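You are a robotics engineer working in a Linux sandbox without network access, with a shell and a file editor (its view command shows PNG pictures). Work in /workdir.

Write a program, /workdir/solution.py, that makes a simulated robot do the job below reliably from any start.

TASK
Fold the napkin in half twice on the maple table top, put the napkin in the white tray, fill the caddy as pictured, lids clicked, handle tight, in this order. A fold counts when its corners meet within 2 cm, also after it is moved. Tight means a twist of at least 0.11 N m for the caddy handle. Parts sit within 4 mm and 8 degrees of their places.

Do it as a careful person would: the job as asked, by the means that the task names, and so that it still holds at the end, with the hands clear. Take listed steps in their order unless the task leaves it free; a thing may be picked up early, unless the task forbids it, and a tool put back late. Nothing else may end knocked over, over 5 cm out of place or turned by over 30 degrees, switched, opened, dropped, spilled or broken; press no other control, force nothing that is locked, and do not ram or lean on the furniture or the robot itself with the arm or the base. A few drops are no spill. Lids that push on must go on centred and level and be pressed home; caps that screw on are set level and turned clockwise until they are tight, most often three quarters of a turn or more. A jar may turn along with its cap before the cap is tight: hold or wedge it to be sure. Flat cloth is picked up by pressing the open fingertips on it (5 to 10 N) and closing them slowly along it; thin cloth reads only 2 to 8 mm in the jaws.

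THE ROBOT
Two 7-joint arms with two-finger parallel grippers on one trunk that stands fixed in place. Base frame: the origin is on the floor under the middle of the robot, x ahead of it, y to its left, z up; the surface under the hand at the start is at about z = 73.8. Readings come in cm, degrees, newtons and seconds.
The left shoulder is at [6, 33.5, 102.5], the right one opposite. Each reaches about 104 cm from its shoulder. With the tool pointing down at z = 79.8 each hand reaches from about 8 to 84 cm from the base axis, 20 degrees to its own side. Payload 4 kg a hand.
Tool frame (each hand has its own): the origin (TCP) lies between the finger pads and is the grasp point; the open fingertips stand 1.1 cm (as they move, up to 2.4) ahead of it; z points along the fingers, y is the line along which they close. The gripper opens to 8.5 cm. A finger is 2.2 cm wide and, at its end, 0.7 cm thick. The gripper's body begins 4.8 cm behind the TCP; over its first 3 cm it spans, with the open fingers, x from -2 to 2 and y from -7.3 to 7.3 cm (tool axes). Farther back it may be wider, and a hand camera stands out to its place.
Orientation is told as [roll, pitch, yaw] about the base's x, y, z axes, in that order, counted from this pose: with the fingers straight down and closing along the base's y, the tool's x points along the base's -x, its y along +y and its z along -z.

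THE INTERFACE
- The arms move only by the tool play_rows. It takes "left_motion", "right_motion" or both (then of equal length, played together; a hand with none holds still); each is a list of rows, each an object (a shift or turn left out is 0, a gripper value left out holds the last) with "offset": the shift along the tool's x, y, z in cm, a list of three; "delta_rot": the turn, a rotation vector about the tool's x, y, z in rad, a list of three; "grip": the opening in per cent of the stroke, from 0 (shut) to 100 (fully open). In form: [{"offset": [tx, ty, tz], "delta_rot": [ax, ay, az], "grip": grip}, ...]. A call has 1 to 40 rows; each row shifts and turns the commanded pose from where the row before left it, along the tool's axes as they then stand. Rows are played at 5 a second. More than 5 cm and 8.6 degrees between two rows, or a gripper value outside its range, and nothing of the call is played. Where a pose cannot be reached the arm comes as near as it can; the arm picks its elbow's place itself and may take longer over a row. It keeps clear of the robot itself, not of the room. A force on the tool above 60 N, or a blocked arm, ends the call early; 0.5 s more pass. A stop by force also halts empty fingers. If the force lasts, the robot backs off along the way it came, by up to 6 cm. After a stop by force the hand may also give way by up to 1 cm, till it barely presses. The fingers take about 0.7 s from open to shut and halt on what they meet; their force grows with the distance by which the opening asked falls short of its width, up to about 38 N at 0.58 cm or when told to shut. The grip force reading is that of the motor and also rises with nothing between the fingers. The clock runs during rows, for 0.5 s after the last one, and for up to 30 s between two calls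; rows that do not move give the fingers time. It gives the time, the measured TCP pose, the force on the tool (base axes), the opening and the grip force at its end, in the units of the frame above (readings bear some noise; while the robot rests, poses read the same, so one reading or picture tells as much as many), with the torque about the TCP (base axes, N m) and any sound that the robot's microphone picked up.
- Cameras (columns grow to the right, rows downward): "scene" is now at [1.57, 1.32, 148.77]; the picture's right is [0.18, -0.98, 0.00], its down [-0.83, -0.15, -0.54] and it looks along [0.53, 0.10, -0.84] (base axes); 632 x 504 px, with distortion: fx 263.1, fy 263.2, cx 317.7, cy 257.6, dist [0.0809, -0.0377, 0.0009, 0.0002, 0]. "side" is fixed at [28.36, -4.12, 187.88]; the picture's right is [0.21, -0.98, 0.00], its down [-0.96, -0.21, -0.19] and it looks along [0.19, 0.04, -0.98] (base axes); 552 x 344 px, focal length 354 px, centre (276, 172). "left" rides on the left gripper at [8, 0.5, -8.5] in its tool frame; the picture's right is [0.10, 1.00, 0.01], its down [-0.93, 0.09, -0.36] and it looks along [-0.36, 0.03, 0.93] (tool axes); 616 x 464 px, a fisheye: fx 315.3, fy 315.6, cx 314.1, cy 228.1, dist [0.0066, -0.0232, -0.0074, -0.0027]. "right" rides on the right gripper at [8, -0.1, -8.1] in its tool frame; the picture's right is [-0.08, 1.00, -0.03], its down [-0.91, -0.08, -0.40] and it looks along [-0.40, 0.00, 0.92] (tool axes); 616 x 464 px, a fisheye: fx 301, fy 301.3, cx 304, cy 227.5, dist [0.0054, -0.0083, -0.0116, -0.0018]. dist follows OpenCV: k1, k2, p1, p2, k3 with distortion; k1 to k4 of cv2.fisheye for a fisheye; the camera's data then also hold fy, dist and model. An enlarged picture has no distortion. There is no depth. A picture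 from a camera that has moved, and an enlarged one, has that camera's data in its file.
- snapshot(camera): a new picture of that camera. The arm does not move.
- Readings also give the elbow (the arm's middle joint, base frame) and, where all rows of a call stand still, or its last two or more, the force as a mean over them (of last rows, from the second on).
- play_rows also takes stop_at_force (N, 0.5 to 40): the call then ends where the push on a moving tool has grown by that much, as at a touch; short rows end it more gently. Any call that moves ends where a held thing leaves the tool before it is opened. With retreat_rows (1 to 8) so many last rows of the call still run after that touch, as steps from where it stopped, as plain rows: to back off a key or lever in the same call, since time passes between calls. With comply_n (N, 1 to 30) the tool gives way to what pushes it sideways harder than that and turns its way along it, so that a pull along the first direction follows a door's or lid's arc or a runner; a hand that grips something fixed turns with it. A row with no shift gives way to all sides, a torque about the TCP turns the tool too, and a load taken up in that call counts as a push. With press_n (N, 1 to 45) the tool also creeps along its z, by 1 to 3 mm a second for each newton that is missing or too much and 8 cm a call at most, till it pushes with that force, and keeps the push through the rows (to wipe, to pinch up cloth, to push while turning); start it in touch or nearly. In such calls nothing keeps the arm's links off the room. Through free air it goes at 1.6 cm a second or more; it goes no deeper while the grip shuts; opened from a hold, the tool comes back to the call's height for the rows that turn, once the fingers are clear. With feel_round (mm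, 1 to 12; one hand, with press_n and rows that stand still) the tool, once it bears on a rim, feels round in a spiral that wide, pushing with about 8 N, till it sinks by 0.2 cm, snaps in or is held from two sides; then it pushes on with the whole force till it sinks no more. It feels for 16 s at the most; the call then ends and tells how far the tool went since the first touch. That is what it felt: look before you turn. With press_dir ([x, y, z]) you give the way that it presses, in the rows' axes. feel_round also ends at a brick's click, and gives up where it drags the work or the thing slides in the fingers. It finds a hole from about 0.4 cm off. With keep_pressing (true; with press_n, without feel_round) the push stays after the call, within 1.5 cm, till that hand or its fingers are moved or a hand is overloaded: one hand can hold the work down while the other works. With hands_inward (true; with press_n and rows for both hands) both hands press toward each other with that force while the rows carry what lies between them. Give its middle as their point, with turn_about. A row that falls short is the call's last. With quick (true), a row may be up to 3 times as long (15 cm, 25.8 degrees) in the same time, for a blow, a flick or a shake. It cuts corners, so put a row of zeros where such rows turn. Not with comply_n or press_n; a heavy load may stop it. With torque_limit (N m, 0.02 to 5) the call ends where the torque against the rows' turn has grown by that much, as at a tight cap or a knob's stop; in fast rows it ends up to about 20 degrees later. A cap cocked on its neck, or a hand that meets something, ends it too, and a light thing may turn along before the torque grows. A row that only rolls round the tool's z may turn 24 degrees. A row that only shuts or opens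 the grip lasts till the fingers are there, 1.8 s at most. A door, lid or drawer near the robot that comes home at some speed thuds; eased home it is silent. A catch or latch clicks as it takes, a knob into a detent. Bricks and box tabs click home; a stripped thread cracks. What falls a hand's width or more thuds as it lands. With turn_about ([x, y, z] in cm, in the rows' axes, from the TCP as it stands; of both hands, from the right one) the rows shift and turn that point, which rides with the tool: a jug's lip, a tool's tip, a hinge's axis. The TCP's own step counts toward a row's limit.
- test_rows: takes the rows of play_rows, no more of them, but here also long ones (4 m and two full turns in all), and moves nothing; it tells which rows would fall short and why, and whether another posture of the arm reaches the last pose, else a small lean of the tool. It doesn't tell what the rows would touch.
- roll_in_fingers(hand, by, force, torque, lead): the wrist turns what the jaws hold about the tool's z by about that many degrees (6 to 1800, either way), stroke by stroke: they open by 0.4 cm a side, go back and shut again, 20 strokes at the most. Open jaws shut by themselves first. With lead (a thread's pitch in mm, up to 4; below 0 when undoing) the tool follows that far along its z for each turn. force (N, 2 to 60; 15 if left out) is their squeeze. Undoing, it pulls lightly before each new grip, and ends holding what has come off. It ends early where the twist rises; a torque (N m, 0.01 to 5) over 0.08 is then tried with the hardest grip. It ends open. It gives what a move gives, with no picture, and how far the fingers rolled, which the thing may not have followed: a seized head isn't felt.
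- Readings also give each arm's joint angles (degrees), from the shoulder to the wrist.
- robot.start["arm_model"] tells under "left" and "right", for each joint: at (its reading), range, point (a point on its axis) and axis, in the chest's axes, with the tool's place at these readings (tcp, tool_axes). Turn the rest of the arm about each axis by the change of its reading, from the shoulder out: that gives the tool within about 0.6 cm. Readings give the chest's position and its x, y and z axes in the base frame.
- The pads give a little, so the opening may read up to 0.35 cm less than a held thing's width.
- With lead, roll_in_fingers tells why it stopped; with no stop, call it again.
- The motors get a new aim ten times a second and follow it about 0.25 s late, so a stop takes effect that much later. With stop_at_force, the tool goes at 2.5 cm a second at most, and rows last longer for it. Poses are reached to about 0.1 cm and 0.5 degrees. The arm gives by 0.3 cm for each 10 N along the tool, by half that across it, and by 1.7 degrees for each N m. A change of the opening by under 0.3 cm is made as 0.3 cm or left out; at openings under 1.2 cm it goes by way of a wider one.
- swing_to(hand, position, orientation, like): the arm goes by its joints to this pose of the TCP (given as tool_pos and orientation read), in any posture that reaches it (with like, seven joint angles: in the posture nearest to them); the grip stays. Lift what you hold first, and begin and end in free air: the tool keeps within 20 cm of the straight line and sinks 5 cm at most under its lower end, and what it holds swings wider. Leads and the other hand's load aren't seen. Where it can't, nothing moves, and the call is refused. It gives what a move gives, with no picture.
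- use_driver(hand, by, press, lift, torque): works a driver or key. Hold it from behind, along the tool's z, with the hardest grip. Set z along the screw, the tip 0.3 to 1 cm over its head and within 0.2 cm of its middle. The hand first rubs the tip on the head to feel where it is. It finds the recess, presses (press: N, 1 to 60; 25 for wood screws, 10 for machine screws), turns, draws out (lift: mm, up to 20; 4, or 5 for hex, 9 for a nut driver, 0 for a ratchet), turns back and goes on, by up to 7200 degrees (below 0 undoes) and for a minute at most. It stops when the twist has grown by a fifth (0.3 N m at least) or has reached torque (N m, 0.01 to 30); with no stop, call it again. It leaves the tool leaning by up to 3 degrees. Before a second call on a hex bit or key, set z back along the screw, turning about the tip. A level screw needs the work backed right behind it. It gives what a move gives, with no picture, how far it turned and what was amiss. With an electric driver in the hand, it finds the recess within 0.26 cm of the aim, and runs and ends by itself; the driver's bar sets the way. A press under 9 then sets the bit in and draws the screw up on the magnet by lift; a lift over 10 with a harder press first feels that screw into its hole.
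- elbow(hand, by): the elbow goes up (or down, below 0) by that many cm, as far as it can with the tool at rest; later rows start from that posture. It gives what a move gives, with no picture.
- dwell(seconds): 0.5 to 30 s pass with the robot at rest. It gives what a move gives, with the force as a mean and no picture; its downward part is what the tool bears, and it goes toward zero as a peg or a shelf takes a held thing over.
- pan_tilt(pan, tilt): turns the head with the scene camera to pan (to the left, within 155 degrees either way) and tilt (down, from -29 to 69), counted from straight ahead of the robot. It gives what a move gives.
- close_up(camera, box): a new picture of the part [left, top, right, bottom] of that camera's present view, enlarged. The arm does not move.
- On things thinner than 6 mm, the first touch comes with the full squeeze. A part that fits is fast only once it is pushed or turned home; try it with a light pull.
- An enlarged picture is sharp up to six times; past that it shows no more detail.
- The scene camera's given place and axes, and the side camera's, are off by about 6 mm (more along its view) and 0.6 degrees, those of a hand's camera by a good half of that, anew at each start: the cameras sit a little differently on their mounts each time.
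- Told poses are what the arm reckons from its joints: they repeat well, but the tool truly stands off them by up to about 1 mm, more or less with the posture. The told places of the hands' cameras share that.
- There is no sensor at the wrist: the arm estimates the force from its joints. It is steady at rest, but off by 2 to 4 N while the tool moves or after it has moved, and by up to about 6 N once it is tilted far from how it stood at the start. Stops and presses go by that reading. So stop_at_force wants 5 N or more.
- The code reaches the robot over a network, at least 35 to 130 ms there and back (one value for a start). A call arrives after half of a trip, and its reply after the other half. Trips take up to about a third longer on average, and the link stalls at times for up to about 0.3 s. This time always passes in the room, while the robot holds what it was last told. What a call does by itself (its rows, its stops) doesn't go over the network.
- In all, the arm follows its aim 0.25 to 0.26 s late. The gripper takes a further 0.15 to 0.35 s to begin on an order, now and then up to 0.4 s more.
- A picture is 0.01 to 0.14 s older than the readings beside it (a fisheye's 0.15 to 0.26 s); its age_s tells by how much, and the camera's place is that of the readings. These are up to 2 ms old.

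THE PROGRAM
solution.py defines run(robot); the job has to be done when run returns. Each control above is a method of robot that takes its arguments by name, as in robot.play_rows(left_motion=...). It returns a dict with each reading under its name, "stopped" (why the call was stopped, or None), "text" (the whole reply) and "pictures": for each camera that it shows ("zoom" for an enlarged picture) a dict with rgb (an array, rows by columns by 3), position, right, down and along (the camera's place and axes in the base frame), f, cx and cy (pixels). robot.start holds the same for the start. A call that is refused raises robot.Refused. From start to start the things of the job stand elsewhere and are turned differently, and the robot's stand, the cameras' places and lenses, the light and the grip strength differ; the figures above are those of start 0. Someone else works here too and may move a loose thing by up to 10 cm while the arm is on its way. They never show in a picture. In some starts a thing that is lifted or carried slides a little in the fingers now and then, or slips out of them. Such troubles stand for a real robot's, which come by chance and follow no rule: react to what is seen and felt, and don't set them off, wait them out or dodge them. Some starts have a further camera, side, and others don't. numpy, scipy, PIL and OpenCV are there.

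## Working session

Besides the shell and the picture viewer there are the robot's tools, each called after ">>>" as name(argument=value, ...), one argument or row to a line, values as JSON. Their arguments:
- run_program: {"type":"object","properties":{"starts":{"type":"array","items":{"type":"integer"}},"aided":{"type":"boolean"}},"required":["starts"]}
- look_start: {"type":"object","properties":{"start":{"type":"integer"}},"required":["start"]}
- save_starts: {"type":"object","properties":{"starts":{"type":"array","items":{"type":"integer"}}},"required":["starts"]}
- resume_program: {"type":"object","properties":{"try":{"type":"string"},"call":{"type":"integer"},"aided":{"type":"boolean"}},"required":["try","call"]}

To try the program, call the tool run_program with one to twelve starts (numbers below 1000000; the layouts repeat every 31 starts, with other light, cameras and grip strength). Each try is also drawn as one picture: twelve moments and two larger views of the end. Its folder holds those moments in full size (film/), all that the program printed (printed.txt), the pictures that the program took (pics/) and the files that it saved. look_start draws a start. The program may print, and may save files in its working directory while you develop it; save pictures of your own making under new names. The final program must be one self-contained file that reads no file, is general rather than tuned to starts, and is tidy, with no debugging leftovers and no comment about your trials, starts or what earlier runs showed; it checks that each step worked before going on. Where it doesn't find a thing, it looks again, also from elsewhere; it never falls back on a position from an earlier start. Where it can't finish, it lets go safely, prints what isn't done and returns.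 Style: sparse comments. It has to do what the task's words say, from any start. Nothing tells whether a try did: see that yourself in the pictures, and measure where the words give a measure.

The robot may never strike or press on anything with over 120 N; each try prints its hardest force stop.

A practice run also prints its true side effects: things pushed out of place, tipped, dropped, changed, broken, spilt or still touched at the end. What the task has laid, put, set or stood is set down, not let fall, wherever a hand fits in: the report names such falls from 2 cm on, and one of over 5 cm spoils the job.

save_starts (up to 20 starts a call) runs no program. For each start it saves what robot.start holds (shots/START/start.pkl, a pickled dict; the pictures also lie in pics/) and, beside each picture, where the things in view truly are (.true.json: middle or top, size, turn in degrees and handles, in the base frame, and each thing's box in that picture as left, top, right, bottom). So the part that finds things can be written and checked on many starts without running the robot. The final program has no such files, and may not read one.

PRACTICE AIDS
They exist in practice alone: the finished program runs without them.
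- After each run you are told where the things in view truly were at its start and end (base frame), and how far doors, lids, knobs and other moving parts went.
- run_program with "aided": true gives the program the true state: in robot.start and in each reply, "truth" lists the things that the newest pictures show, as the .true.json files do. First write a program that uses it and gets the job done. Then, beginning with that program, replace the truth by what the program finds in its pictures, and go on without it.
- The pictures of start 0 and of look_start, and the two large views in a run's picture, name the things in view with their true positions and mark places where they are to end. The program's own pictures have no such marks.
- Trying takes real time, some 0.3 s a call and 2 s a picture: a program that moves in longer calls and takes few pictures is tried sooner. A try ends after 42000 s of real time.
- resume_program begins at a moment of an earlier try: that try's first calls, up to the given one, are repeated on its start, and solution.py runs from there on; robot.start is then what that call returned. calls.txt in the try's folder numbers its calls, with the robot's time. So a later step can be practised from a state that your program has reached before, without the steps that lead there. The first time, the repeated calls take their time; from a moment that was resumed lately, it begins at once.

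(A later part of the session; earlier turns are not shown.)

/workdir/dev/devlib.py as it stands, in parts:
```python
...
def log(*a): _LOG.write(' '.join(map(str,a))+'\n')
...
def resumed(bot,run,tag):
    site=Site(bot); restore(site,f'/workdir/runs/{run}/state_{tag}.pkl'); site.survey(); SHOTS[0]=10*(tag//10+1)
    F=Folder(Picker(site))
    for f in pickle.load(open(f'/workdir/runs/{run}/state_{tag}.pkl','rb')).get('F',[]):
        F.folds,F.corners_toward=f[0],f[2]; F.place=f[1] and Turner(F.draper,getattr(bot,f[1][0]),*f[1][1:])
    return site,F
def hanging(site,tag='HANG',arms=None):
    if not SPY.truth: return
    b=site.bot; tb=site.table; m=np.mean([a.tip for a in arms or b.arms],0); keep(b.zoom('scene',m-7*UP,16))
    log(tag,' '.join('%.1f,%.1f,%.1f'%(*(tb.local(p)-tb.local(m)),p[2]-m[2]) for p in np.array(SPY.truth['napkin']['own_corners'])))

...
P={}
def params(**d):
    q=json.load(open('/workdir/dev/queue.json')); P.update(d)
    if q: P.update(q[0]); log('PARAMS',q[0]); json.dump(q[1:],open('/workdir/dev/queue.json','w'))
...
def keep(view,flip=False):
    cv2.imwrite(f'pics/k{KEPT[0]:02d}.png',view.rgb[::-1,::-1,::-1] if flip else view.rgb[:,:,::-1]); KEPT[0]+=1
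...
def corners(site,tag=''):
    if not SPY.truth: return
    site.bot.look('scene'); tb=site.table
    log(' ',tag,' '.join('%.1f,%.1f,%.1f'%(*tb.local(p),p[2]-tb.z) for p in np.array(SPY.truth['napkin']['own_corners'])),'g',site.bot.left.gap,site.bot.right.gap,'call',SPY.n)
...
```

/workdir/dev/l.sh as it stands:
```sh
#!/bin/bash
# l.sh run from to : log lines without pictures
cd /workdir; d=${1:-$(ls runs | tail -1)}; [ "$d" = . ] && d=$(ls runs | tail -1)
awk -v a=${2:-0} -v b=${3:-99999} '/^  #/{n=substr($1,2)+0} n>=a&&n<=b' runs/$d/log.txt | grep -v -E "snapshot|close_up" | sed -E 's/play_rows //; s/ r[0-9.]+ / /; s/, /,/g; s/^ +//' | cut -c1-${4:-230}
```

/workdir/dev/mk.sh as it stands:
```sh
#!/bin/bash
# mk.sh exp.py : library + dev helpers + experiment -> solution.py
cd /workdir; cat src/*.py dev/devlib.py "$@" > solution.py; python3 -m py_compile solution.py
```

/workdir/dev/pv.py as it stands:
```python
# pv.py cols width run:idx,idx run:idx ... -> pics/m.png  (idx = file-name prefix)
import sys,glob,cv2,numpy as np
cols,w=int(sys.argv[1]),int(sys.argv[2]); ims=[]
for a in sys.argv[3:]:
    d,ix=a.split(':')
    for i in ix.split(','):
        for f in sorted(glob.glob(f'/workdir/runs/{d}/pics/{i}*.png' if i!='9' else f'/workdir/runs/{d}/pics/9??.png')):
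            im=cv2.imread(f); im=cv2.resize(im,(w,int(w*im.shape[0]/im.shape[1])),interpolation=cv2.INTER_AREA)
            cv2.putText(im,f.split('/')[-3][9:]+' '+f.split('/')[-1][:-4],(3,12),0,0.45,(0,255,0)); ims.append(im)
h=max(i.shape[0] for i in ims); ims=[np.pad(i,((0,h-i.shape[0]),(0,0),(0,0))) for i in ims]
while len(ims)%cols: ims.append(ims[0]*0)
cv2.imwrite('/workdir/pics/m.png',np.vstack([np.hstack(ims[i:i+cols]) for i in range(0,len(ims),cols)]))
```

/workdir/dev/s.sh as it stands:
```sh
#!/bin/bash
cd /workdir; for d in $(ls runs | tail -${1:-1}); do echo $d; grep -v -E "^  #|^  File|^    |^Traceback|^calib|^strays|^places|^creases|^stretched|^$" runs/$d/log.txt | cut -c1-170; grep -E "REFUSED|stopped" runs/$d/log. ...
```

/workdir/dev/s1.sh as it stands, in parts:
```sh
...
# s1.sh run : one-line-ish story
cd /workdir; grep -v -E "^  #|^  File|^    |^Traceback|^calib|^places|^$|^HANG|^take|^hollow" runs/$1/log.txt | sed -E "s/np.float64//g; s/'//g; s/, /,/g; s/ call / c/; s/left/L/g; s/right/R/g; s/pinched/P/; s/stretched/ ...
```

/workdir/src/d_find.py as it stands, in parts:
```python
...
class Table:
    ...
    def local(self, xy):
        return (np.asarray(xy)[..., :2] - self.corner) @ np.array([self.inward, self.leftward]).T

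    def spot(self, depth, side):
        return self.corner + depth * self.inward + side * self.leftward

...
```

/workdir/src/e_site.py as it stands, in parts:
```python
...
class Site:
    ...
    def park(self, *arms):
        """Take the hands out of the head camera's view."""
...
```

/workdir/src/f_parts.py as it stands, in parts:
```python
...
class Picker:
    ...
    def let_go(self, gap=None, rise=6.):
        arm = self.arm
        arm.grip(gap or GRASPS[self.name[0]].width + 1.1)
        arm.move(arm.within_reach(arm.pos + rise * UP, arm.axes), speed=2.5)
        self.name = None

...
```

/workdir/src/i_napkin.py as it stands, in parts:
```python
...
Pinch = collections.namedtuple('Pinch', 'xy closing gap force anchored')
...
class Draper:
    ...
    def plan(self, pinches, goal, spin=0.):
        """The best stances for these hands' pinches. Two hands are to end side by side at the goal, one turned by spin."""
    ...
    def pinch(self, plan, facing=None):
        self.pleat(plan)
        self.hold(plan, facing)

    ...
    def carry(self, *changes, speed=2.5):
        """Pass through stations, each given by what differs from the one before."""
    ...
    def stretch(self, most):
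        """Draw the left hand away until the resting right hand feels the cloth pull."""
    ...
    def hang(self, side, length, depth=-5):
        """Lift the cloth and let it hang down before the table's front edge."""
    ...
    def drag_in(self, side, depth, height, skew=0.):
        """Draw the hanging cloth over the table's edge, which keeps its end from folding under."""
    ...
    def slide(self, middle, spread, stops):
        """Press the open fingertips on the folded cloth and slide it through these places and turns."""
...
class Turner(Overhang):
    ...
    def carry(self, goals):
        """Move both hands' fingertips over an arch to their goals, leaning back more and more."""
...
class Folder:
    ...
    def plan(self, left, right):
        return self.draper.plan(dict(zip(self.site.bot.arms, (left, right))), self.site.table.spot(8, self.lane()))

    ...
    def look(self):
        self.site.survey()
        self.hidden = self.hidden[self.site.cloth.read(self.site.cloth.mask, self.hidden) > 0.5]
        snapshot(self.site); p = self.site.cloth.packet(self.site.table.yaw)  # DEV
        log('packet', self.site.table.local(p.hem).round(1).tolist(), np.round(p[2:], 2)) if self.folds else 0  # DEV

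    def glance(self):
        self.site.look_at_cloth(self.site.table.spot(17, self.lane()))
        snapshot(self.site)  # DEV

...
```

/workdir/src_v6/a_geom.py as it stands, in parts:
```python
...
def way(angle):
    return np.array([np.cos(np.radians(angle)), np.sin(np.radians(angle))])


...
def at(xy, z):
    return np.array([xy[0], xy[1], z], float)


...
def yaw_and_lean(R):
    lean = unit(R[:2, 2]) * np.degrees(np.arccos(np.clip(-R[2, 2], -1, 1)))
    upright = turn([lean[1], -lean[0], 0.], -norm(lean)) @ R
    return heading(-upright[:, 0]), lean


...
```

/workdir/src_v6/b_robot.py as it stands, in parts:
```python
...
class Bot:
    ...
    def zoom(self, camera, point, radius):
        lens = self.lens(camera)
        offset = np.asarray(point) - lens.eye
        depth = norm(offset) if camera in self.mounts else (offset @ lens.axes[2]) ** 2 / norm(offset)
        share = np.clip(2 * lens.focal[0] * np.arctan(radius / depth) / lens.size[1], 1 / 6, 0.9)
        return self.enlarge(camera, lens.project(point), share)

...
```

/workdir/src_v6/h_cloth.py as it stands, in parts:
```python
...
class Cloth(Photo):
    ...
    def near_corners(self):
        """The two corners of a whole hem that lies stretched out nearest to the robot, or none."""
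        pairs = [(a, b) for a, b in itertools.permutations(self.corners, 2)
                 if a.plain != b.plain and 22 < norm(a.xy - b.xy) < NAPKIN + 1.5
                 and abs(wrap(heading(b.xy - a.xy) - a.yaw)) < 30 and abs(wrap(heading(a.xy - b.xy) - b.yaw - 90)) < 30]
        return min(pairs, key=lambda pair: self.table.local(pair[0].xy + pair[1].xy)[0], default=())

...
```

View /workdir/start0/pics/000_scene.png

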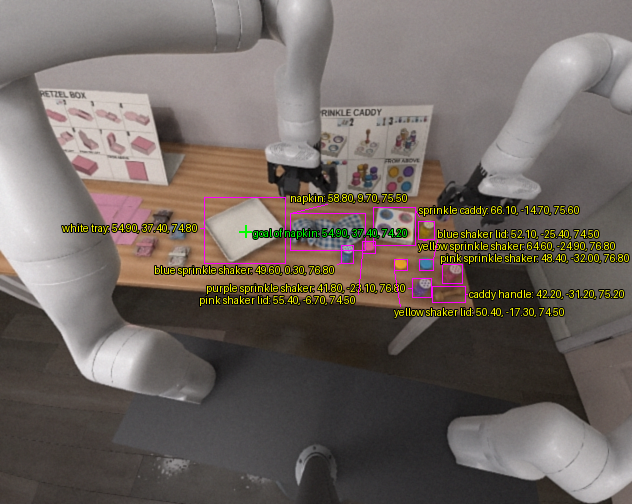

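```bash
cd /workdir && for d in runs/06[01]* runs/07[6-9]* runs/08[03]*; do if grep -q "^HANG" $d/log.txt 2>/dev/null; then echo $d; grep -v "^  #" $d/log.txt | grep -B3 -A1 "^HANG" | grep -v -E "^places|^creases|^--" | sed -E "s/np.float64//g; s/'//g; s/, /,/g" | cut -c1-170; fi; done
```

```text
runs/060_start1
pinched 10 [(left,array([23.4,52.6]),0.15),(right,array([21.7,28.7]),0.41)]
carried [(0.9,1),(0.8,0)]
stretched 23.4 -> 24.8 pull 2.2 5
HANG -0.9,15.7,-14.4 0.1,15.5,-14.4 1.4,-16.0,-14.8 0.4,-15.5,-14.6
NAP 17 call 239 0.52 4.8,56.2,0.7 4.6,56.2,0.6 4.1,24.2,0.2 4.2,24.5,0.2 near [0.2 0.2 0.4 0.4] spread 32.0 box 32.7 16.7
pinched 55 [(left,array([16.3,39.5]),0.27),(right,array([ 6.8,39.7]),0.44)]
stretched 9.3 -> 9.6 pull 1.2 2
HANG -0.8,-9.2,-13.4 -0.4,-8.8,-13.5 0.3,-6.0,-14.0 0.3,-5.6,-13.3
NAP 18 call 271 0.28 5.5,31.1,0.6 5.7,31.3,0.4 5.8,34.3,0.1 5.9,34.8,0.0 near [0.3 0.3 0.5 0.5] spread 3.7 box 19.7 17.7
runs/060_start25
pinched 5 [(left,array([19.4,57. ]),0.44),(right,array([21.8,33.1]),0.53)]
carried [(0.8,0),(0.9,0)]
stretched 23.4 -> 24.5 pull 0.8 4
HANG -1.5,16.8,-13.2 0.1,15.6,-14.9 1.8,-15.6,-14.9 -0.4,-15.0,-15.1
NAP 13 call 196 0.5 5.6,63.3,0.3 4.2,61.9,0.5 4.9,29.9,0.1 3.9,31.3,0.7 near [2.1 2.1 1.8 1.8] spread 33.4 box 33.6 17.2
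pinched 33 [(left,array([16.7,46.5]),0.48),(right,array([ 7. ,46.6]),1.03)]
stretched 9.3 -> 9.9 pull 1.7 2
HANG -3.4,-3.8,-13.5 -4.6,-2.6,-14.3 -4.1,-3.5,-17.4 -0.1,-9.5,-12.0
NAP 14 call 230 0.3 5.3,40.3,0.4 3.9,42.6,1.1 0.9,43.2,0.1 7.6,36.0,0.1 near [2.8 2.8 3.2 4.9] spread 9.8 box 21.3 19.6
runs/060_start7
pinched 7 [(left,array([20.4,55.4]),0.51),(right,array([20.4,31.8]),0.16)]
stretched 23.0 -> 24.6 pull 0.6 6
HANG -0.1,16.0,-14.5 1.2,13.7,-14.8 4.5,-17.1,-9.1 -0.0,-16.0,-14.8
NAP 33 call 359 0.51
pinched 27 [(left,array([17.2,44.4]),0.23),(right,array([ 6.7,44.6]),0.23)]
stretched 10.0 -> 10.2 pull 0.7 1
HANG -0.8,-7.7,-13.1 0.1,-7.3,-11.3 0.4,-1.5,-17.2 -0.3,-8.3,-12.0
NAP 34 call 390 0.3
runs/061_start2
pinched 5 [(left,[21.5,57.0],0.19),(right,[21.3,33.0],0.53)]
stretched 23.3 -> 24.6 pull 1.0 5
HANG 0.4,16.1,-14.7 -0.7,15.0,-14.5 -0.2,-16.0,-14.7 2.1,-15.0,-14.1
NAP 5 call 112 0.52 4.2,61.6,0.5 4.6,60.4,0.7 4.5,29.0,0.5 4.5,29.4,0.0 near [1.2 1.2 0.6 0.6] spread 32.5 box 33.1 17.0
pinched 27 [(left,[18.1,45.2],0.28),(right,[6.6,45.3],0.31)]
stretched 11.2 -> 11.7 pull 2.5 2
HANG -0.6,-5.8,-15.1 -0.7,-7.1,-12.9 1.1,-8.0,-12.5 -0.7,-7.5,-12.0
NAP 6 call 147 0.26 3.9,39.0,0.4 6.1,38.2,1.1 6.6,37.2,0.0 6.9,37.7,0.6 near [2.4 1.1 0.8 0.8] spread 3.3 box 18.7 16.8
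runs/061_start25
pinched 5 [(left,[21.2,58.0],0.2),(right,[21.5,34.0],0.4)]
stretched 23.4 -> 24.7 pull 1.2 5
HANG 0.8,-16.1,-14.6 0.9,15.9,-14.6 -0.2,16.0,-14.8 0.6,-15.1,-14.5
NAP 7 call 137 0.52 4.7,30.2,0.4 4.2,62.2,0.1 4.2,62.5,0.1 4.9,31.1,0.5 near [0.9 0.3 0.3 0.9] spread 32.4 box 33.1 16.7
pinched 30 [(left,[17.9,46.5],0.35),(right,[6.6,46.3],0.29)]
stretched 11.0 -> 11.8 pull 0.9 3
HANG -0.4,-1.9,-15.2 0.4,-5.4,-13.1 -0.4,-6.4,-13.0 0.7,-5.3,-13.3
NAP 8 call 172 0.27 3.6,42.9,0.1 5.9,39.5,0.1 5.8,39.1,0.1 5.7,40.2,0.1 near [3.4 0.4 0.4 0.7] spread 4.4 box 18.7 17.1
runs/061_start7
pinched 10 [(left,[20.3,55.4],0.2),(right,[21.8,32.7],0.2)]
stretched 21.9 -> 24.3 pull 0.4 8
HANG 1.1,-15.8,-14.5 1.2,15.2,-14.2 -0.3,17.3,-13.0 0.7,-14.8,-14.5
NAP 7 call 141 0.51 4.4,28.6,-0.0 4.1,60.2,-0.0 5.3,61.9,-0.0 4.4,29.3,0.1 near [0.7 2.1 2.1 0.7] spread 33.2 box 33.3 16.7
pinched 27 [(left,[17.6,44.9],0.23),(right,[6.7,45.2],0.27)]
stretched 10.6 -> 11.4 pull 0.8 3
HANG 0.3,-5.1,-15.9 0.3,-7.4,-12.9 -0.5,-7.2,-13.2 0.6,-6.4,-13.5
NAP 8 call 176 0.28 3.5,39.6,-0.0 6.4,37.0,-0.0 5.6,37.3,-0.0 6.0,38.1,-0.0 near [3.  0.9 0.9 0.9] spread 4.0 box 19.0 17.5
runs/077_start25
pinched 7 [(left,[21.5,58.9],0.48),(right,[20.5,34.8],0.44)]
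stretched 23.5 -> 25.1 pull 1.1 5
HANG 0.2,-16.3,-14.5 -0.3,15.9,-14.6 0.6,16.1,-14.3 0.9,-16.0,-14.5
NAP 14 call 202 0.51 -2.6,30.1,-1.3 2.1,61.8,0.1 2.3,62.1,0.1 -2.1,30.4,-2.2 near [1.1 0.4 0.4 1.1] spread 32.4
runs/078_start25
pinched 5 [(left,[21.2,57.6],0.44),(right,[21.4,34.4],0.2)]
stretched 22.5 -> 23.3 pull 1.4 3
HANG 2.3,-14.8,-14.6 1.9,12.5,-8.5 0.6,17.8,-11.4 0.6,-13.7,-14.5
NAP 10 call 145 0.49 -2.2,30.8,-0.2 3.8,60.8,0.1 5.3,63.1,0.1 -1.9,32.3,-0.2 near [1.5 2.8 2.8 1.5] spread 33.2
pinched 5 [(left,[21.7,57.7],0.2),(right,[21.6,34.4],0.2)]
stretched 22.5 -> 23.7 pull 1.8 5
HANG -0.7,15.6,-14.4 0.2,15.6,-14.8 2.9,-15.4,-14.2 0.4,-15.9,-14.8
NAP 19 call 265 0.51 2.7,61.3,0.3 2.2,61.6,0.4 -2.2,30.0,-0.5 -2.3,30.2,-0.2 near [0.7 0.7 0.4 0.4] spread 32.0
runs/080_start14
pinched 25 [(left,[15.9,52.6],0.6),(right,[15.4,31.0],0.2)]
stretched 20.9 -> 23.4 pull 0.5 8
HANG 1.8,15.5,-14.6 0.6,14.9,-14.6 -0.5,-16.4,-14.6 1.3,-14.6,-14.2
NAP 8 call 132 0.51 -2.0,62.2,-0.7 -2.3,60.9,-0.7 2.6,29.4,0.2 2.7,31.2,-0.0 near [1.4 1.4 1.8 1.8] spread 33.1
runs/083_start17
pinched 5 [(left,[14.5,52.3],0.15),(right,[14.5,29.0],0.65)]
stretched 22.7 -> 24.0 pull 1.1 4
HANG -1.1,16.3,-14.8 -0.3,-15.3,-15.1 1.9,-16.2,-14.0 1.0,15.5,-14.8
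NAP 8 call 189 0.5 2.4,55.0,0.4 -3.3,23.6,-0.2 -2.0,21.7,-0.7 1.9,53.9,-0.0 near [1.2 2.4 2.4 1.2] spread 33.5
runs/083_start29
pinched 6 [(left,[15.3,56.6],0.48),(right,[14.5,32.7],0.56)]
stretched 23.2 -> 25.5 pull 1.0 8
HANG 2.2,15.0,-14.5 4.2,-15.8,-13.6 -0.7,-18.0,-12.5 0.1,13.2,-14.4
NAP 6 call 152 0.52 -2.1,67.0,-1.2 3.2,35.1,0.0 4.7,34.0,0.0 -1.9,64.8,-0.4 near [2.3 1.8 1.8 2.3] spread 33.7
```

```bash
cd /workdir && python3 dev/pv.py 6 300 083_start17:900,901,902,903,904,905 083_start29:901,902,903,904,905,906 083_start10:900,901,902,903,904,905,906,907,908,909,910,911 && echo ok
```

```text
ok
```

View /workdir/pics/m.png

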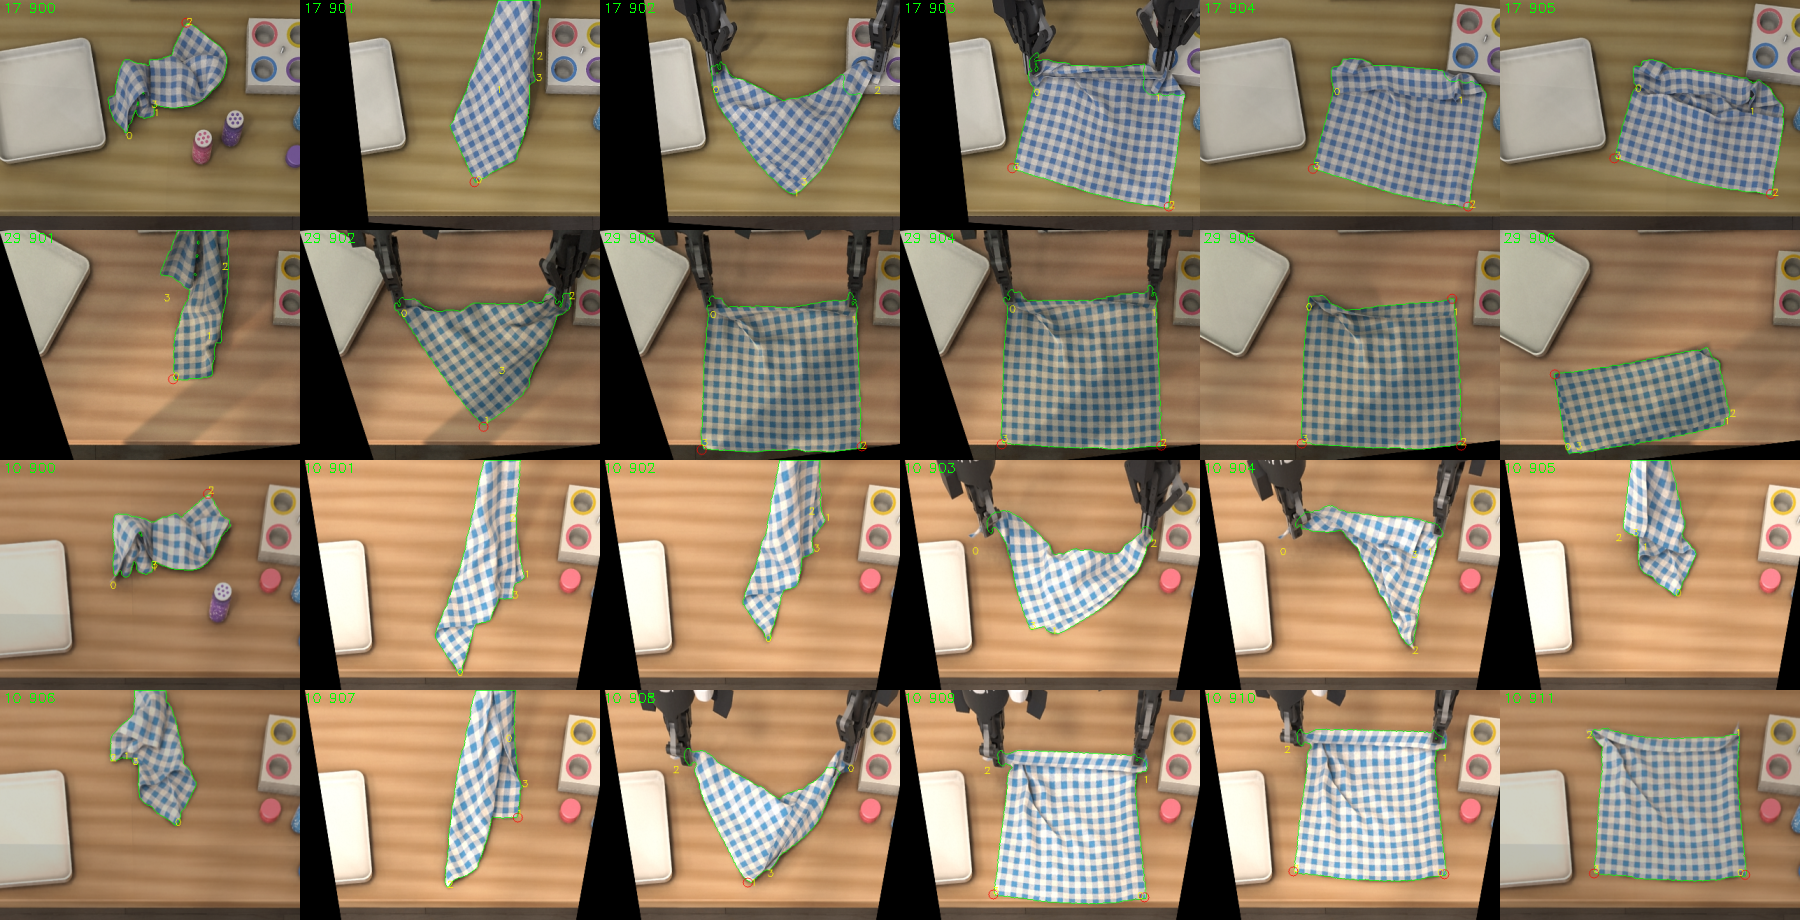

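```bash
cd /workdir && echo '[{"run":"083_start29","tag":5,"centre":2.45,"gap":4.0}]' > dev/queue.json && dev/mk.sh dev/u2.py && dev/l.sh 084_start17 100 130 200
```

```text
#117  t217.2 L [43.17,13.23,85.52] [-0.1,-0.1,76.4] F[0.1,-0.2,1.3] g4.01 j[-2,38,-45,106,34,51,44] 
#118  t221.4 R [35.82,-22.11,85.37] [-0.3,-0.3,-98.4] F[0.5,0.4,0.8] g4.01 j[-19,29,-52,124,35,42,25] 
#119  t222.5 L [43.29,10.11,82.5] [0.0,-0.2,76.0] F[-1.5,-0.1,0.7] g4.01 j[4,42,-42,105,37,48,39] R [35.73,-18.93,82.56] [0.0,0.1,-97.8] F[-0.9,-1.1,0.2] g4.01 j[-9,33,-47,125,40,38,16] 
#120  t223.9 L [43.16,10.07,77.07] [0.1,0.3,75.9] F[-0.9,-0.4,1.2] g4.01 j[7,47,-37,107,42,40,36] R [35.85,-19.08,76.99] [0.0,0.2,-97.8] F[0.0,0.8,1.6] g4.01 j[-1,39,-36,128,50,28,7] 
#121 {'press_n': 14} t227.1 L [45.09,9.49,76.8] [-0.1,0.3,75.8] F[-3.8,0.5,13.5] g0.61 j[7,48,-37,103,41,42,38] R [37.79,-19.26,76.79] [0.4,0.2,-97.6] F[-4.8,1.8,13.0] g0.15 j[-2,40,-36,125,50,30,10] 
pinched 5 [('left',[10.2,56.0],0.61),('right',[3.0,26.8],0.15)]
pinched 23.0,53.4,0.6 20.9,28.5,0.1 3.9,25.8,-0.0 11.5,56.2,-0.0 g 0.61 0.15 call 122
#123  t228.4 L [45.14,9.47,79.65] [-0.1,0.2,75.8] F[0.2,-0.1,0.4] g0.0 j[6,46,-39,102,39,46,40] R [37.89,-19.24,79.67] [0.5,0.1,-97.7] F[-1.0,1.1,-1.5] g0.15 j[-6,37,-41,124,45,34,15] stopped in row 4
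slipped ['left']
#124  t230.0 L [45.14,9.48,79.65] [0.0,0.2,75.8] F[0.1,-0.1,0.2] g3.0 j[6,46,-39,102,39,46,40] 
#125  t231.1 L [45.13,9.47,81.68] [-0.1,0.2,75.8] F[-0.9,-0.6,0.7] g3.0 j[5,44,-41,102,37,48,41] 
#126  t232.7 L [45.09,9.42,89.66] [-0.1,0.2,75.8] F[-0.6,-0.3,-0.6] g3.0 j[2,37,-46,96,30,59,46] 
#127  t237.0 L [34.34,53.56,106.99] [0.1,-0.2,-143.9] F[0.1,-0.2,0.0] g3.0 j[-45,6,-10,96,1,78,-1] 
Traceback (most recent call last):
File "solution.py",line 2609,in run
try: f(dev_bot(robot))
~^^^^^^^^^^^^^^^^
File "solution.py",line 2678,in run
D.hang(lane,33,8); D.stretch(31); D.carry(dict(xy=tb.spot(-5,lane))); hanging(site)
~~~~~~^^^^^^^^^^^
File "solution.py",line 1961,in hang
self.carry(dict(height=low,span=max(0,start.span - 0.3)),speed=1)
~~~~~~~~~~^^^^^^^^^^^^^^^^^^^^^^^^^^^^^^^^^^^^^^^^^^^^^^^^^^^^^^^^^^
File "solution.py",line 1921,in carry
self.follow(poses)
~~~~~~~~~~~^^^^^^^
File "solution.py",line 1927,in follow
self.check_hold()
~~~~~~~~~~~~~~~^^
File "solution.py",line 1897,in check_hold
raise Slipped('the napkin slipped out of the fingers')
<run_path>.Slipped: the napkin slipped out of the fingers
```

>>> resume_program(
  try="083_start29",
  call=120,
  aided=true,
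)

```text
start 29: the program ran to its end; ended at 253 s after 19 calls; force stops 0; side effects: none; picture: runs/085_start29/film.png
truly, at the start (base frame, cm): napkin middle [48.3, 6.0, 76.9], its own corners [[44.6, 18.7, 76.2], [42.5, 8.9, 74.8], [57.5, -2.0, 74.8], [43.6, 9.2, 79.1]], 21% lying open; maple table top top [60.6, 42.9, 74.8], turned -93.0 degrees; tray top [55.7, 34.8, 75.2], turned -122.0 degrees; sprinkle caddy middle [51.9, -22.0, 76.6], turned -96.0 degrees; pink sprinkle shaker middle [33.8, -16.0, 77.8], turned 10.0 degrees; blue sprinkle shaker middle [39.4, -23.1, 77.8], turned 50.0 degrees; yellow sprinkle shaker middle [27.3, 1.8, 77.8], turned -50.0 degrees; purple sprinkle shaker middle [41.0, -36.0, 77.8], turned -99.0 degrees; pink shaker lid middle [37.1, 4.9, 75.5], turned 48.0 degrees; blue shaker lid middle [55.6, -33.0, 75.5], turned -99.0 degrees; yellow shaker lid middle [34.6, -10.1, 75.5], turned -133.0 degrees; purple shaker lid middle [30.5, -22.2, 75.5], turned 132.0 degrees; caddy handle middle [29.9, -31.8, 76.2], turned 25.0 degrees; white tray middle [55.7, 34.8, 75.8], turned -122.0 degrees; caddy leaflet middle [75.0, -10.0, 88.0], turned -91.0 degrees
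truly, at the end (base frame, cm): napkin middle [38.3, 4.8, 75.0], its own corners [[55.1, 19.6, 74.9], [47.5, -10.8, 75.5], [23.9, -10.8, 74.8], [24.9, 20.7, 74.9]], 85% lying open; maple table top top [60.6, 42.9, 74.8], turned -93.0 degrees; tray top [55.7, 34.8, 75.2], turned -122.0 degrees; sprinkle caddy middle [51.9, -22.0, 76.6], turned -96.0 degrees; pink sprinkle shaker middle [48.1, -33.3, 77.8], turned -23.0 degrees; blue sprinkle shaker middle [39.4, -23.1, 77.8], turned 50.0 degrees; yellow sprinkle shaker middle [39.2, -30.0, 77.8], turned -53.0 degrees; purple sprinkle shaker middle [41.0, -36.0, 77.8], turned -99.0 degrees; pink shaker lid middle [61.9, -35.0, 75.5], turned -14.0 degrees; blue shaker lid middle [55.6, -33.0, 75.5], turned -99.0 degrees; yellow shaker lid middle [36.0, -34.8, 75.5], turned -176.0 degrees; purple shaker lid middle [30.5, -22.2, 75.5], turned 132.0 degrees; caddy handle middle [29.9, -31.8, 76.2], turned 25.0 degrees; white pack middle [36.7, 57.6, 75.8], turned -116.0 degrees; pink pack middle [40.0, 65.0, 75.8], turned -91.0 degrees; blue pack middle [53.1, 57.8, 75.8], turned -101.0 degrees
```

```bash
cd /workdir && dev/s.sh 1 && python3 dev/pv.py 5 360 $(ls runs | tail -1):9,k && echo ok
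```

```text
085_start29
PARAMS {'run': '083_start29', 'tag': 5, 'centre': 2.45, 'gap': 4.0}
pinched 26 [('left', [1.7, 58.9], 0.2), ('right', [1.2, 28.6], 0.0)]
<run_path>.Missed: the fingers did not catch the napkin
 t253.3 
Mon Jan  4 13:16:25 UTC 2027Traceback (most recent call last):
  File "/workdir/dev/pv.py", line 10, in <module>
    h=max(i.shape[0] for i in ims); ims=[np.pad(i,((0,h-i.shape[0]),(0,0),(0,0))) for i in ims]
ValueError: max() iterable argument is empty
```

```bash
cd /workdir && echo '[{"run":"083_start10","tag":11,"centre":2.45,"gap":4.0}]' > dev/queue.json
```

```text
(no output)
```

>>> resume_program(
  try="083_start10",
  call=162,
  aided=true,
)

```text
start 10: the program ran to its end; ended at 380 s after 21 calls; force stops 0; side effects: ws napkin is still touched; picture: runs/086_start10/film.png
truly, at the start (base frame, cm): napkin middle [68.8, -8.8, 75.2], its own corners [[61.9, 1.9, 75.1], [64.6, -6.7, 73.2], [78.7, -19.7, 73.2], [65.1, -6.8, 75.2]], 23% lying open; maple table top top [83.1, 25.6, 73.2], turned -96.0 degrees; tray top [60.8, 21.1, 73.6], turned -92.0 degrees; sprinkle caddy middle [69.2, -35.9, 75.0], turned -104.0 degrees; pink sprinkle shaker middle [61.4, -45.9, 76.2], turned -124.0 degrees; blue sprinkle shaker middle [56.6, -35.7, 76.2], turned 127.0 degrees; yellow sprinkle shaker middle [75.1, -51.6, 76.2], turned 141.0 degrees; purple sprinkle shaker middle [54.7, -18.9, 76.2], turned 3.0 degrees; pink shaker lid middle [59.6, -29.8, 73.9], turned -126.0 degrees; blue shaker lid middle [47.3, -36.3, 73.9], turned 156.0 degrees; yellow shaker lid middle [44.3, -48.3, 73.9], turned -97.0 degrees; purple shaker lid middle [56.1, -50.3, 73.9], turned 48.0 degrees; caddy handle middle [66.8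, -53.4, 74.6], turned -138.0 degrees; white tray middle [60.8, 21.1, 74.2], turned -92.0 degrees
truly, at the end (base frame, cm): napkin middle [64.6, -10.5, 73.7], its own corners [[50.0, -22.7, 74.3], [75.4, -25.2, 76.0], [78.6, 4.9, 75.0], [52.0, 5.6, 73.2]], 72% lying open; maple table top top [83.1, 25.6, 73.2], turned -96.0 degrees; tray top [60.8, 21.1, 73.6], turned -92.0 degrees; sprinkle caddy middle [69.2, -35.9, 75.0], turned -104.0 degrees; pink sprinkle shaker middle [61.4, -45.9, 76.2], turned -124.0 degrees; blue sprinkle shaker middle [56.6, -35.7, 76.2], turned 127.0 degrees; yellow sprinkle shaker middle [75.1, -51.6, 76.2], turned 141.0 degrees; purple sprinkle shaker middle [50.5, -44.1, 76.2], turned -23.0 degrees; pink shaker lid middle [59.6, -29.8, 73.9], turned -126.0 degrees; blue shaker lid middle [47.3, -36.3, 73.9], turned 156.0 degrees; yellow shaker lid middle [44.3, -48.3, 73.9], turned -97.0 degrees; purple shaker lid middle [56.1, -50.3, 73.9], turned 48.0 degrees; caddy handle middle [66.8, -53.4, 74.6], turned -138.0 degrees; white pack middle [58.4, 43.1, 74.2], turned -96.0 degrees; pink pack middle [63.8, 48.8, 74.2], turned -94.0 degrees; white tray middle [60.8, 21.1, 74.2], turned -92.0 degrees
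truly, parts that move: pink pretzel box left front ear turns from 90 (shut) to 0 (open) degrees: -0 at the start, -0 to -0 on the way, -0 at the end
```

```bash
cd /workdir && dev/s.sh 1 && python3 dev/pv.py 5 360 $(ls runs | tail -1):9,k && echo ok
```

```text
086_start10
PARAMS {'run': '083_start10', 'tag': 11, 'centre': 2.45, 'gap': 4.0}
pinched 19 [('left', [7.7, 60.2], 0.52), ('right', [7.3, 32.1], 0.16)]
  pinched 8.1,33.0,-0.0 32.6,32.6,2.9 32.5,62.6,1.8 9.3,60.9,-0.0 g 0.52 0.16 call 178
slipped ['left']
<run_path>.Slipped: the napkin slipped out of the fingers
  #179 stopped in row 4 (left hand): the held thing left the tool; the commanded pose is now the measured one
 t380.1 
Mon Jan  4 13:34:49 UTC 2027Traceback (most recent call last):
  File "/workdir/dev/pv.py", line 10, in <module>
    h=max(i.shape[0] for i in ims); ims=[np.pad(i,((0,h-i.shape[0]),(0,0),(0,0))) for i in ims]
ValueError: max() iterable argument is empty
```

```bash
cd /workdir && echo '[{"run":"083_start10","tag":11,"centre":3.6,"gap":4.7,"back":4.5}]' > dev/queue.json
```

```text
(no output)
```

>>> resume_program(
  try="083_start10",
  call=162,
  aided=true,
)

```text
start 10: the program ran to its end; ended at 411 s after 44 calls; force stops 0; side effects: none; picture: runs/087_start10/film.png
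truly, at the start (base frame, cm): napkin middle [68.8, -8.8, 75.2], its own corners [[61.9, 1.9, 75.1], [64.6, -6.7, 73.2], [78.7, -19.7, 73.2], [65.1, -6.8, 75.2]], 23% lying open; maple table top top [83.1, 25.6, 73.2], turned -96.0 degrees; tray top [60.8, 21.1, 73.6], turned -92.0 degrees; sprinkle caddy middle [69.2, -35.9, 75.0], turned -104.0 degrees; pink sprinkle shaker middle [61.4, -45.9, 76.2], turned -124.0 degrees; blue sprinkle shaker middle [56.6, -35.7, 76.2], turned 127.0 degrees; yellow sprinkle shaker middle [75.1, -51.6, 76.2], turned 141.0 degrees; purple sprinkle shaker middle [54.7, -18.9, 76.2], turned 3.0 degrees; pink shaker lid middle [59.6, -29.8, 73.9], turned -126.0 degrees; blue shaker lid middle [47.3, -36.3, 73.9], turned 156.0 degrees; yellow shaker lid middle [44.3, -48.3, 73.9], turned -97.0 degrees; purple shaker lid middle [56.1, -50.3, 73.9], turned 48.0 degrees; caddy handle middle [66.8, -53.4, 74.6], turned -138.0 degrees; white tray middle [60.8, 21.1, 74.2], turned -92.0 degrees
truly, at the end (base frame, cm): napkin middle [52.7, -10.0, 73.5], its own corners [[49.4, -23.7, 73.3], [43.1, -24.1, 73.2], [46.7, 7.3, 73.2], [51.6, 5.5, 73.5]], 50% lying open; maple table top top [83.1, 25.6, 73.2], turned -96.0 degrees; tray top [60.8, 21.1, 73.6], turned -92.0 degrees; sprinkle caddy middle [69.2, -35.9, 75.0], turned -104.0 degrees; pink sprinkle shaker middle [61.4, -45.9, 76.2], turned -124.0 degrees; blue sprinkle shaker middle [56.6, -35.7, 76.2], turned 127.0 degrees; yellow sprinkle shaker middle [75.1, -51.6, 76.2], turned 141.0 degrees; purple sprinkle shaker middle [50.5, -44.1, 76.2], turned -23.0 degrees; pink shaker lid middle [59.6, -29.8, 73.9], turned -126.0 degrees; blue shaker lid middle [47.3, -36.3, 73.9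], turned 156.0 degrees; yellow shaker lid middle [44.3, -48.3, 73.9], turned -97.0 degrees; purple shaker lid middle [56.1, -50.3, 73.9], turned 48.0 degrees; caddy handle middle [66.8, -53.4, 74.6], turned -138.0 degrees; white pack middle [58.4, 43.1, 74.2], turned -96.0 degrees; pink pack middle [63.8, 48.8, 74.2], turned -94.0 degrees; pink pretzel box left front ear middle [62.9, 63.0, 73.3], turned to -0.0 degrees (shut 90.0, open 0.0)
truly, parts that move: pink pretzel box left front ear turns from 90 (shut) to 0 (open) degrees: -0 at the start, -0 to -0 on the way, -0 at the end
```

```bash
cd /workdir && dev/s.sh 1 && python3 dev/pv.py 5 380 $(ls runs | tail -1):9,k && echo ok
```

```text
087_start10
PARAMS {'run': '083_start10', 'tag': 11, 'centre': 3.6, 'gap': 4.7, 'back': 4.5}
pinched 19 [('left', [8.8, 60.1], 0.49), ('right', [8.4, 32.2], 0.52)]
  pinched 9.3,32.7,-0.0 32.5,32.4,2.8 32.5,62.6,1.9 9.8,61.0,-0.0 g 0.49 0.52 call 178
HANG -0.5,-14.6,-1.8 -2.9,-15.4,-27.4 -0.0,15.5,-27.5 -0.5,15.6,-1.7
NAP 20 call 188 0.69
  half 22.4,32.1,8.4 1.1,29.8,0.2 0.4,61.8,-0.0 22.0,62.3,8.6 g 0.2 0.29 call 189
hem [[0.2, 61.6], [1.0, 29.4]] [[0.6, 61.6], [1.2, 29.4]]
NAP 21 call 191 0.49
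  over 6.5,31.2,0.1 0.4,30.1,-0.0 0.6,61.8,0.1 5.8,61.2,0.2 g 0.2 0.29 call 192
tips [[4.8, 60.4], [5.6, 30.9]] [30, 21]
NAP 22 call 205 0.5
packet [[0.3, 61.5], [0.4, 29.4]] [ 32.17  16.27 518.92]
 t405.1 
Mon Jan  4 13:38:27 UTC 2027
ok
```

View /workdir/pics/m.png

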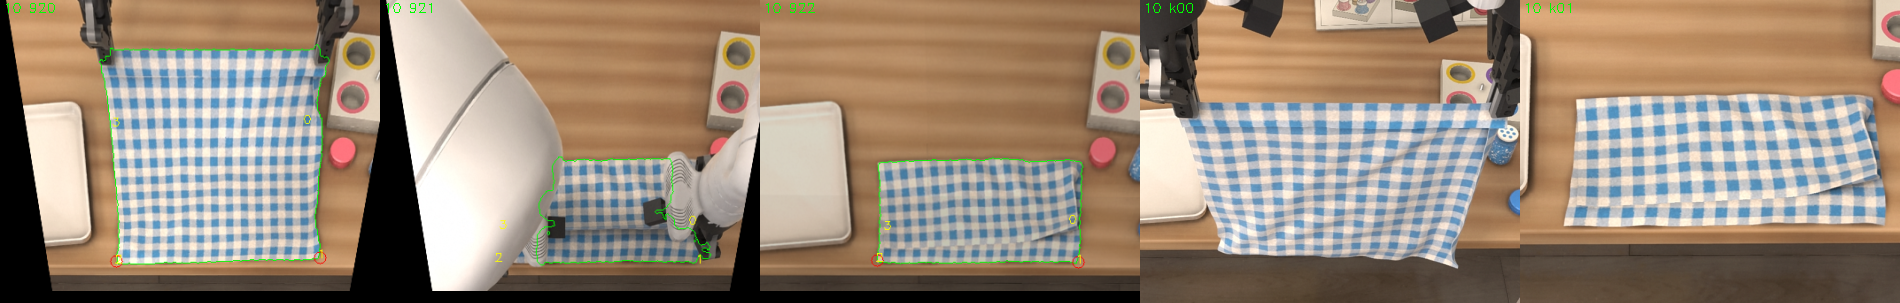

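```bash
cd /workdir && cat > dev/u2.py <<'E'
@guarded
def run(bot):
    params(run='083_start10',tag=11,centre=3.6,gap=4.7,pitch=-15,high=1.2,back=5.4,over=4.5)
    site,F=resumed(bot,P['run'],P['tag']); tb=site.table; L,R=bot.arms; D=F.draper
    a,b=site.cloth.near_corners()
    pin=[Pinch(c.xy+P['centre']*way(c.yaw+90*e)+0.85*way(c.yaw+90*(1-e)),c.yaw+90*e,P['gap'],14,True) for c,e in ((a,1),(b,0))]
    D.pinch(min(F.plan(*pin),F.plan(*pin[::-1]),key=lambda p:p.cost))
    lane=F.lane(); hem=-P['over']
    D.hang(lane,33,8); D.stretch(31); D.carry(dict(xy=tb.spot(-5,lane))); hanging(site)
    D.drag_in(lane,10,5); D.carry(dict(xy=tb.spot(hem+22.3,lane),height=10,pitch=-10),speed=1.5)
    F.glance(); corners(site,'half')
    D.carry(*[dict(xy=tb.spot(hem+P['back']+d,lane),height=h,pitch=P['pitch']) for d,h in ((13,11.5),(10.5,11),(8,9),(5,5.8),(2.3,3.2),(0,P['high']))],speed=1.5)
    F.glance(); corners(site,'over'); log('tips',[tb.local(x.tip).round(1).tolist() for x in bot.arms],[round(yaw_and_lean(x.axes)[1]@tb.inward) for x in bot.arms])
    D.let_go(bot.arms)
    F.folds=1; F.glance(); keep(bot.zoom('scene',at(tb.spot(4,lane),tb.z),15))
    m=tb.spot(hem+8.5,lane); D.slide(m,tb.yaw+90,[(m+(1.5-hem)*tb.inward,0)]); site.park()
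    F.look(); keep(bot.zoom('scene',at(tb.spot(8,lane),tb.z),15))
E
dev/mk.sh dev/u2.py
```

```text
(no output)
```

>>> resume_program(
  try="083_start10",
  call=162,
  aided=true,
)

```text
start 10: the program ran to its end; ended at 422 s after 50 calls; force stops 0; side effects: none; picture: runs/088_start10/film.png
truly, at the start (base frame, cm): napkin middle [68.8, -8.8, 75.2], its own corners [[61.9, 1.9, 75.1], [64.6, -6.7, 73.2], [78.7, -19.7, 73.2], [65.1, -6.8, 75.2]], 23% lying open; maple table top top [83.1, 25.6, 73.2], turned -96.0 degrees; tray top [60.8, 21.1, 73.6], turned -92.0 degrees; sprinkle caddy middle [69.2, -35.9, 75.0], turned -104.0 degrees; pink sprinkle shaker middle [61.4, -45.9, 76.2], turned -124.0 degrees; blue sprinkle shaker middle [56.6, -35.7, 76.2], turned 127.0 degrees; yellow sprinkle shaker middle [75.1, -51.6, 76.2], turned 141.0 degrees; purple sprinkle shaker middle [54.7, -18.9, 76.2], turned 3.0 degrees; pink shaker lid middle [59.6, -29.8, 73.9], turned -126.0 degrees; blue shaker lid middle [47.3, -36.3, 73.9], turned 156.0 degrees; yellow shaker lid middle [44.3, -48.3, 73.9], turned -97.0 degrees; purple shaker lid middle [56.1, -50.3, 73.9], turned 48.0 degrees; caddy handle middle [66.8, -53.4, 74.6], turned -138.0 degrees; white tray middle [60.8, 21.1, 74.2], turned -92.0 degrees
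truly, at the end (base frame, cm): napkin middle [51.2, -8.8, 73.4], its own corners [[44.3, -20.8, 73.5], [40.2, -21.8, 72.6], [44.2, 7.9, 71.9], [46.9, 6.6, 73.7]], 49% lying open; maple table top top [83.1, 25.6, 73.2], turned -96.0 degrees; tray top [60.8, 21.1, 73.6], turned -92.0 degrees; sprinkle caddy middle [69.2, -35.9, 75.0], turned -104.0 degrees; pink sprinkle shaker middle [61.4, -45.9, 76.2], turned -124.0 degrees; blue sprinkle shaker middle [56.6, -35.7, 76.2], turned 127.0 degrees; yellow sprinkle shaker middle [75.1, -51.6, 76.2], turned 141.0 degrees; purple sprinkle shaker middle [50.5, -44.1, 76.2], turned -23.0 degrees; pink shaker lid middle [59.6, -29.8, 73.9], turned -126.0 degrees; blue shaker lid middle [47.3, -36.3, 73.9], turned 156.0 degrees; yellow shaker lid middle [44.3, -48.3, 73.9], turned -97.0 degrees; purple shaker lid middle [56.1, -50.3, 73.9], turned 48.0 degrees; caddy handle middle [66.8, -53.4, 74.6], turned -138.0 degrees; white pack middle [58.4, 43.1, 74.2], turned -96.0 degrees; pink pack middle [63.8, 48.8, 74.2], turned -94.0 degrees
```

```bash
cd /workdir && dev/s.sh 1 && python3 dev/pv.py 4 400 $(ls runs | tail -1):9,k && echo ok
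```

```text
088_start10
pinched 19 [('left', [8.8, 60.1], 0.49), ('right', [8.4, 32.2], 0.49)]
HANG -0.4,-14.2,-1.8 -2.0,-15.0,-27.3 0.1,15.8,-27.5 -0.4,15.6,-1.6
NAP 20 call 187 0.56
  half 17.0,32.4,8.4 -2.9,31.4,-5.4 -0.5,62.5,-6.1 16.7,62.4,8.7 g 0.2 0.29 call 188
NAP 21 call 190 0.37
  over -0.2,32.5,0.1 -3.0,31.5,-5.8 -0.6,62.4,-6.5 -0.3,62.3,-0.0 g 0.2 0.29 call 191
tips [[0.9, 61.4], [1.0, 31.9]] [-14, -13]
NAP 22 call 196 0.37 -1.8,33.0,-2.0 -3.0,31.6,-6.1 -0.6,62.2,-6.6 -1.4,61.0,-3.5 near [4.5 4.5 3.4 3.4] spread 30.7
slide right 2
NAP 23 call 211 0.49 1.2,33.5,0.3 -2.7,32.1,-0.6 -1.9,62.1,-1.3 0.9,61.1,0.5 near [4.3 4.3 3.5 3.5] spread 30.0
packet [[-2.9, 61.7], [-3.5, 32.2]] [ 29.57  18.   547.83]
 t417.0 
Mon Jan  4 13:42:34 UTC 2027
ok
```

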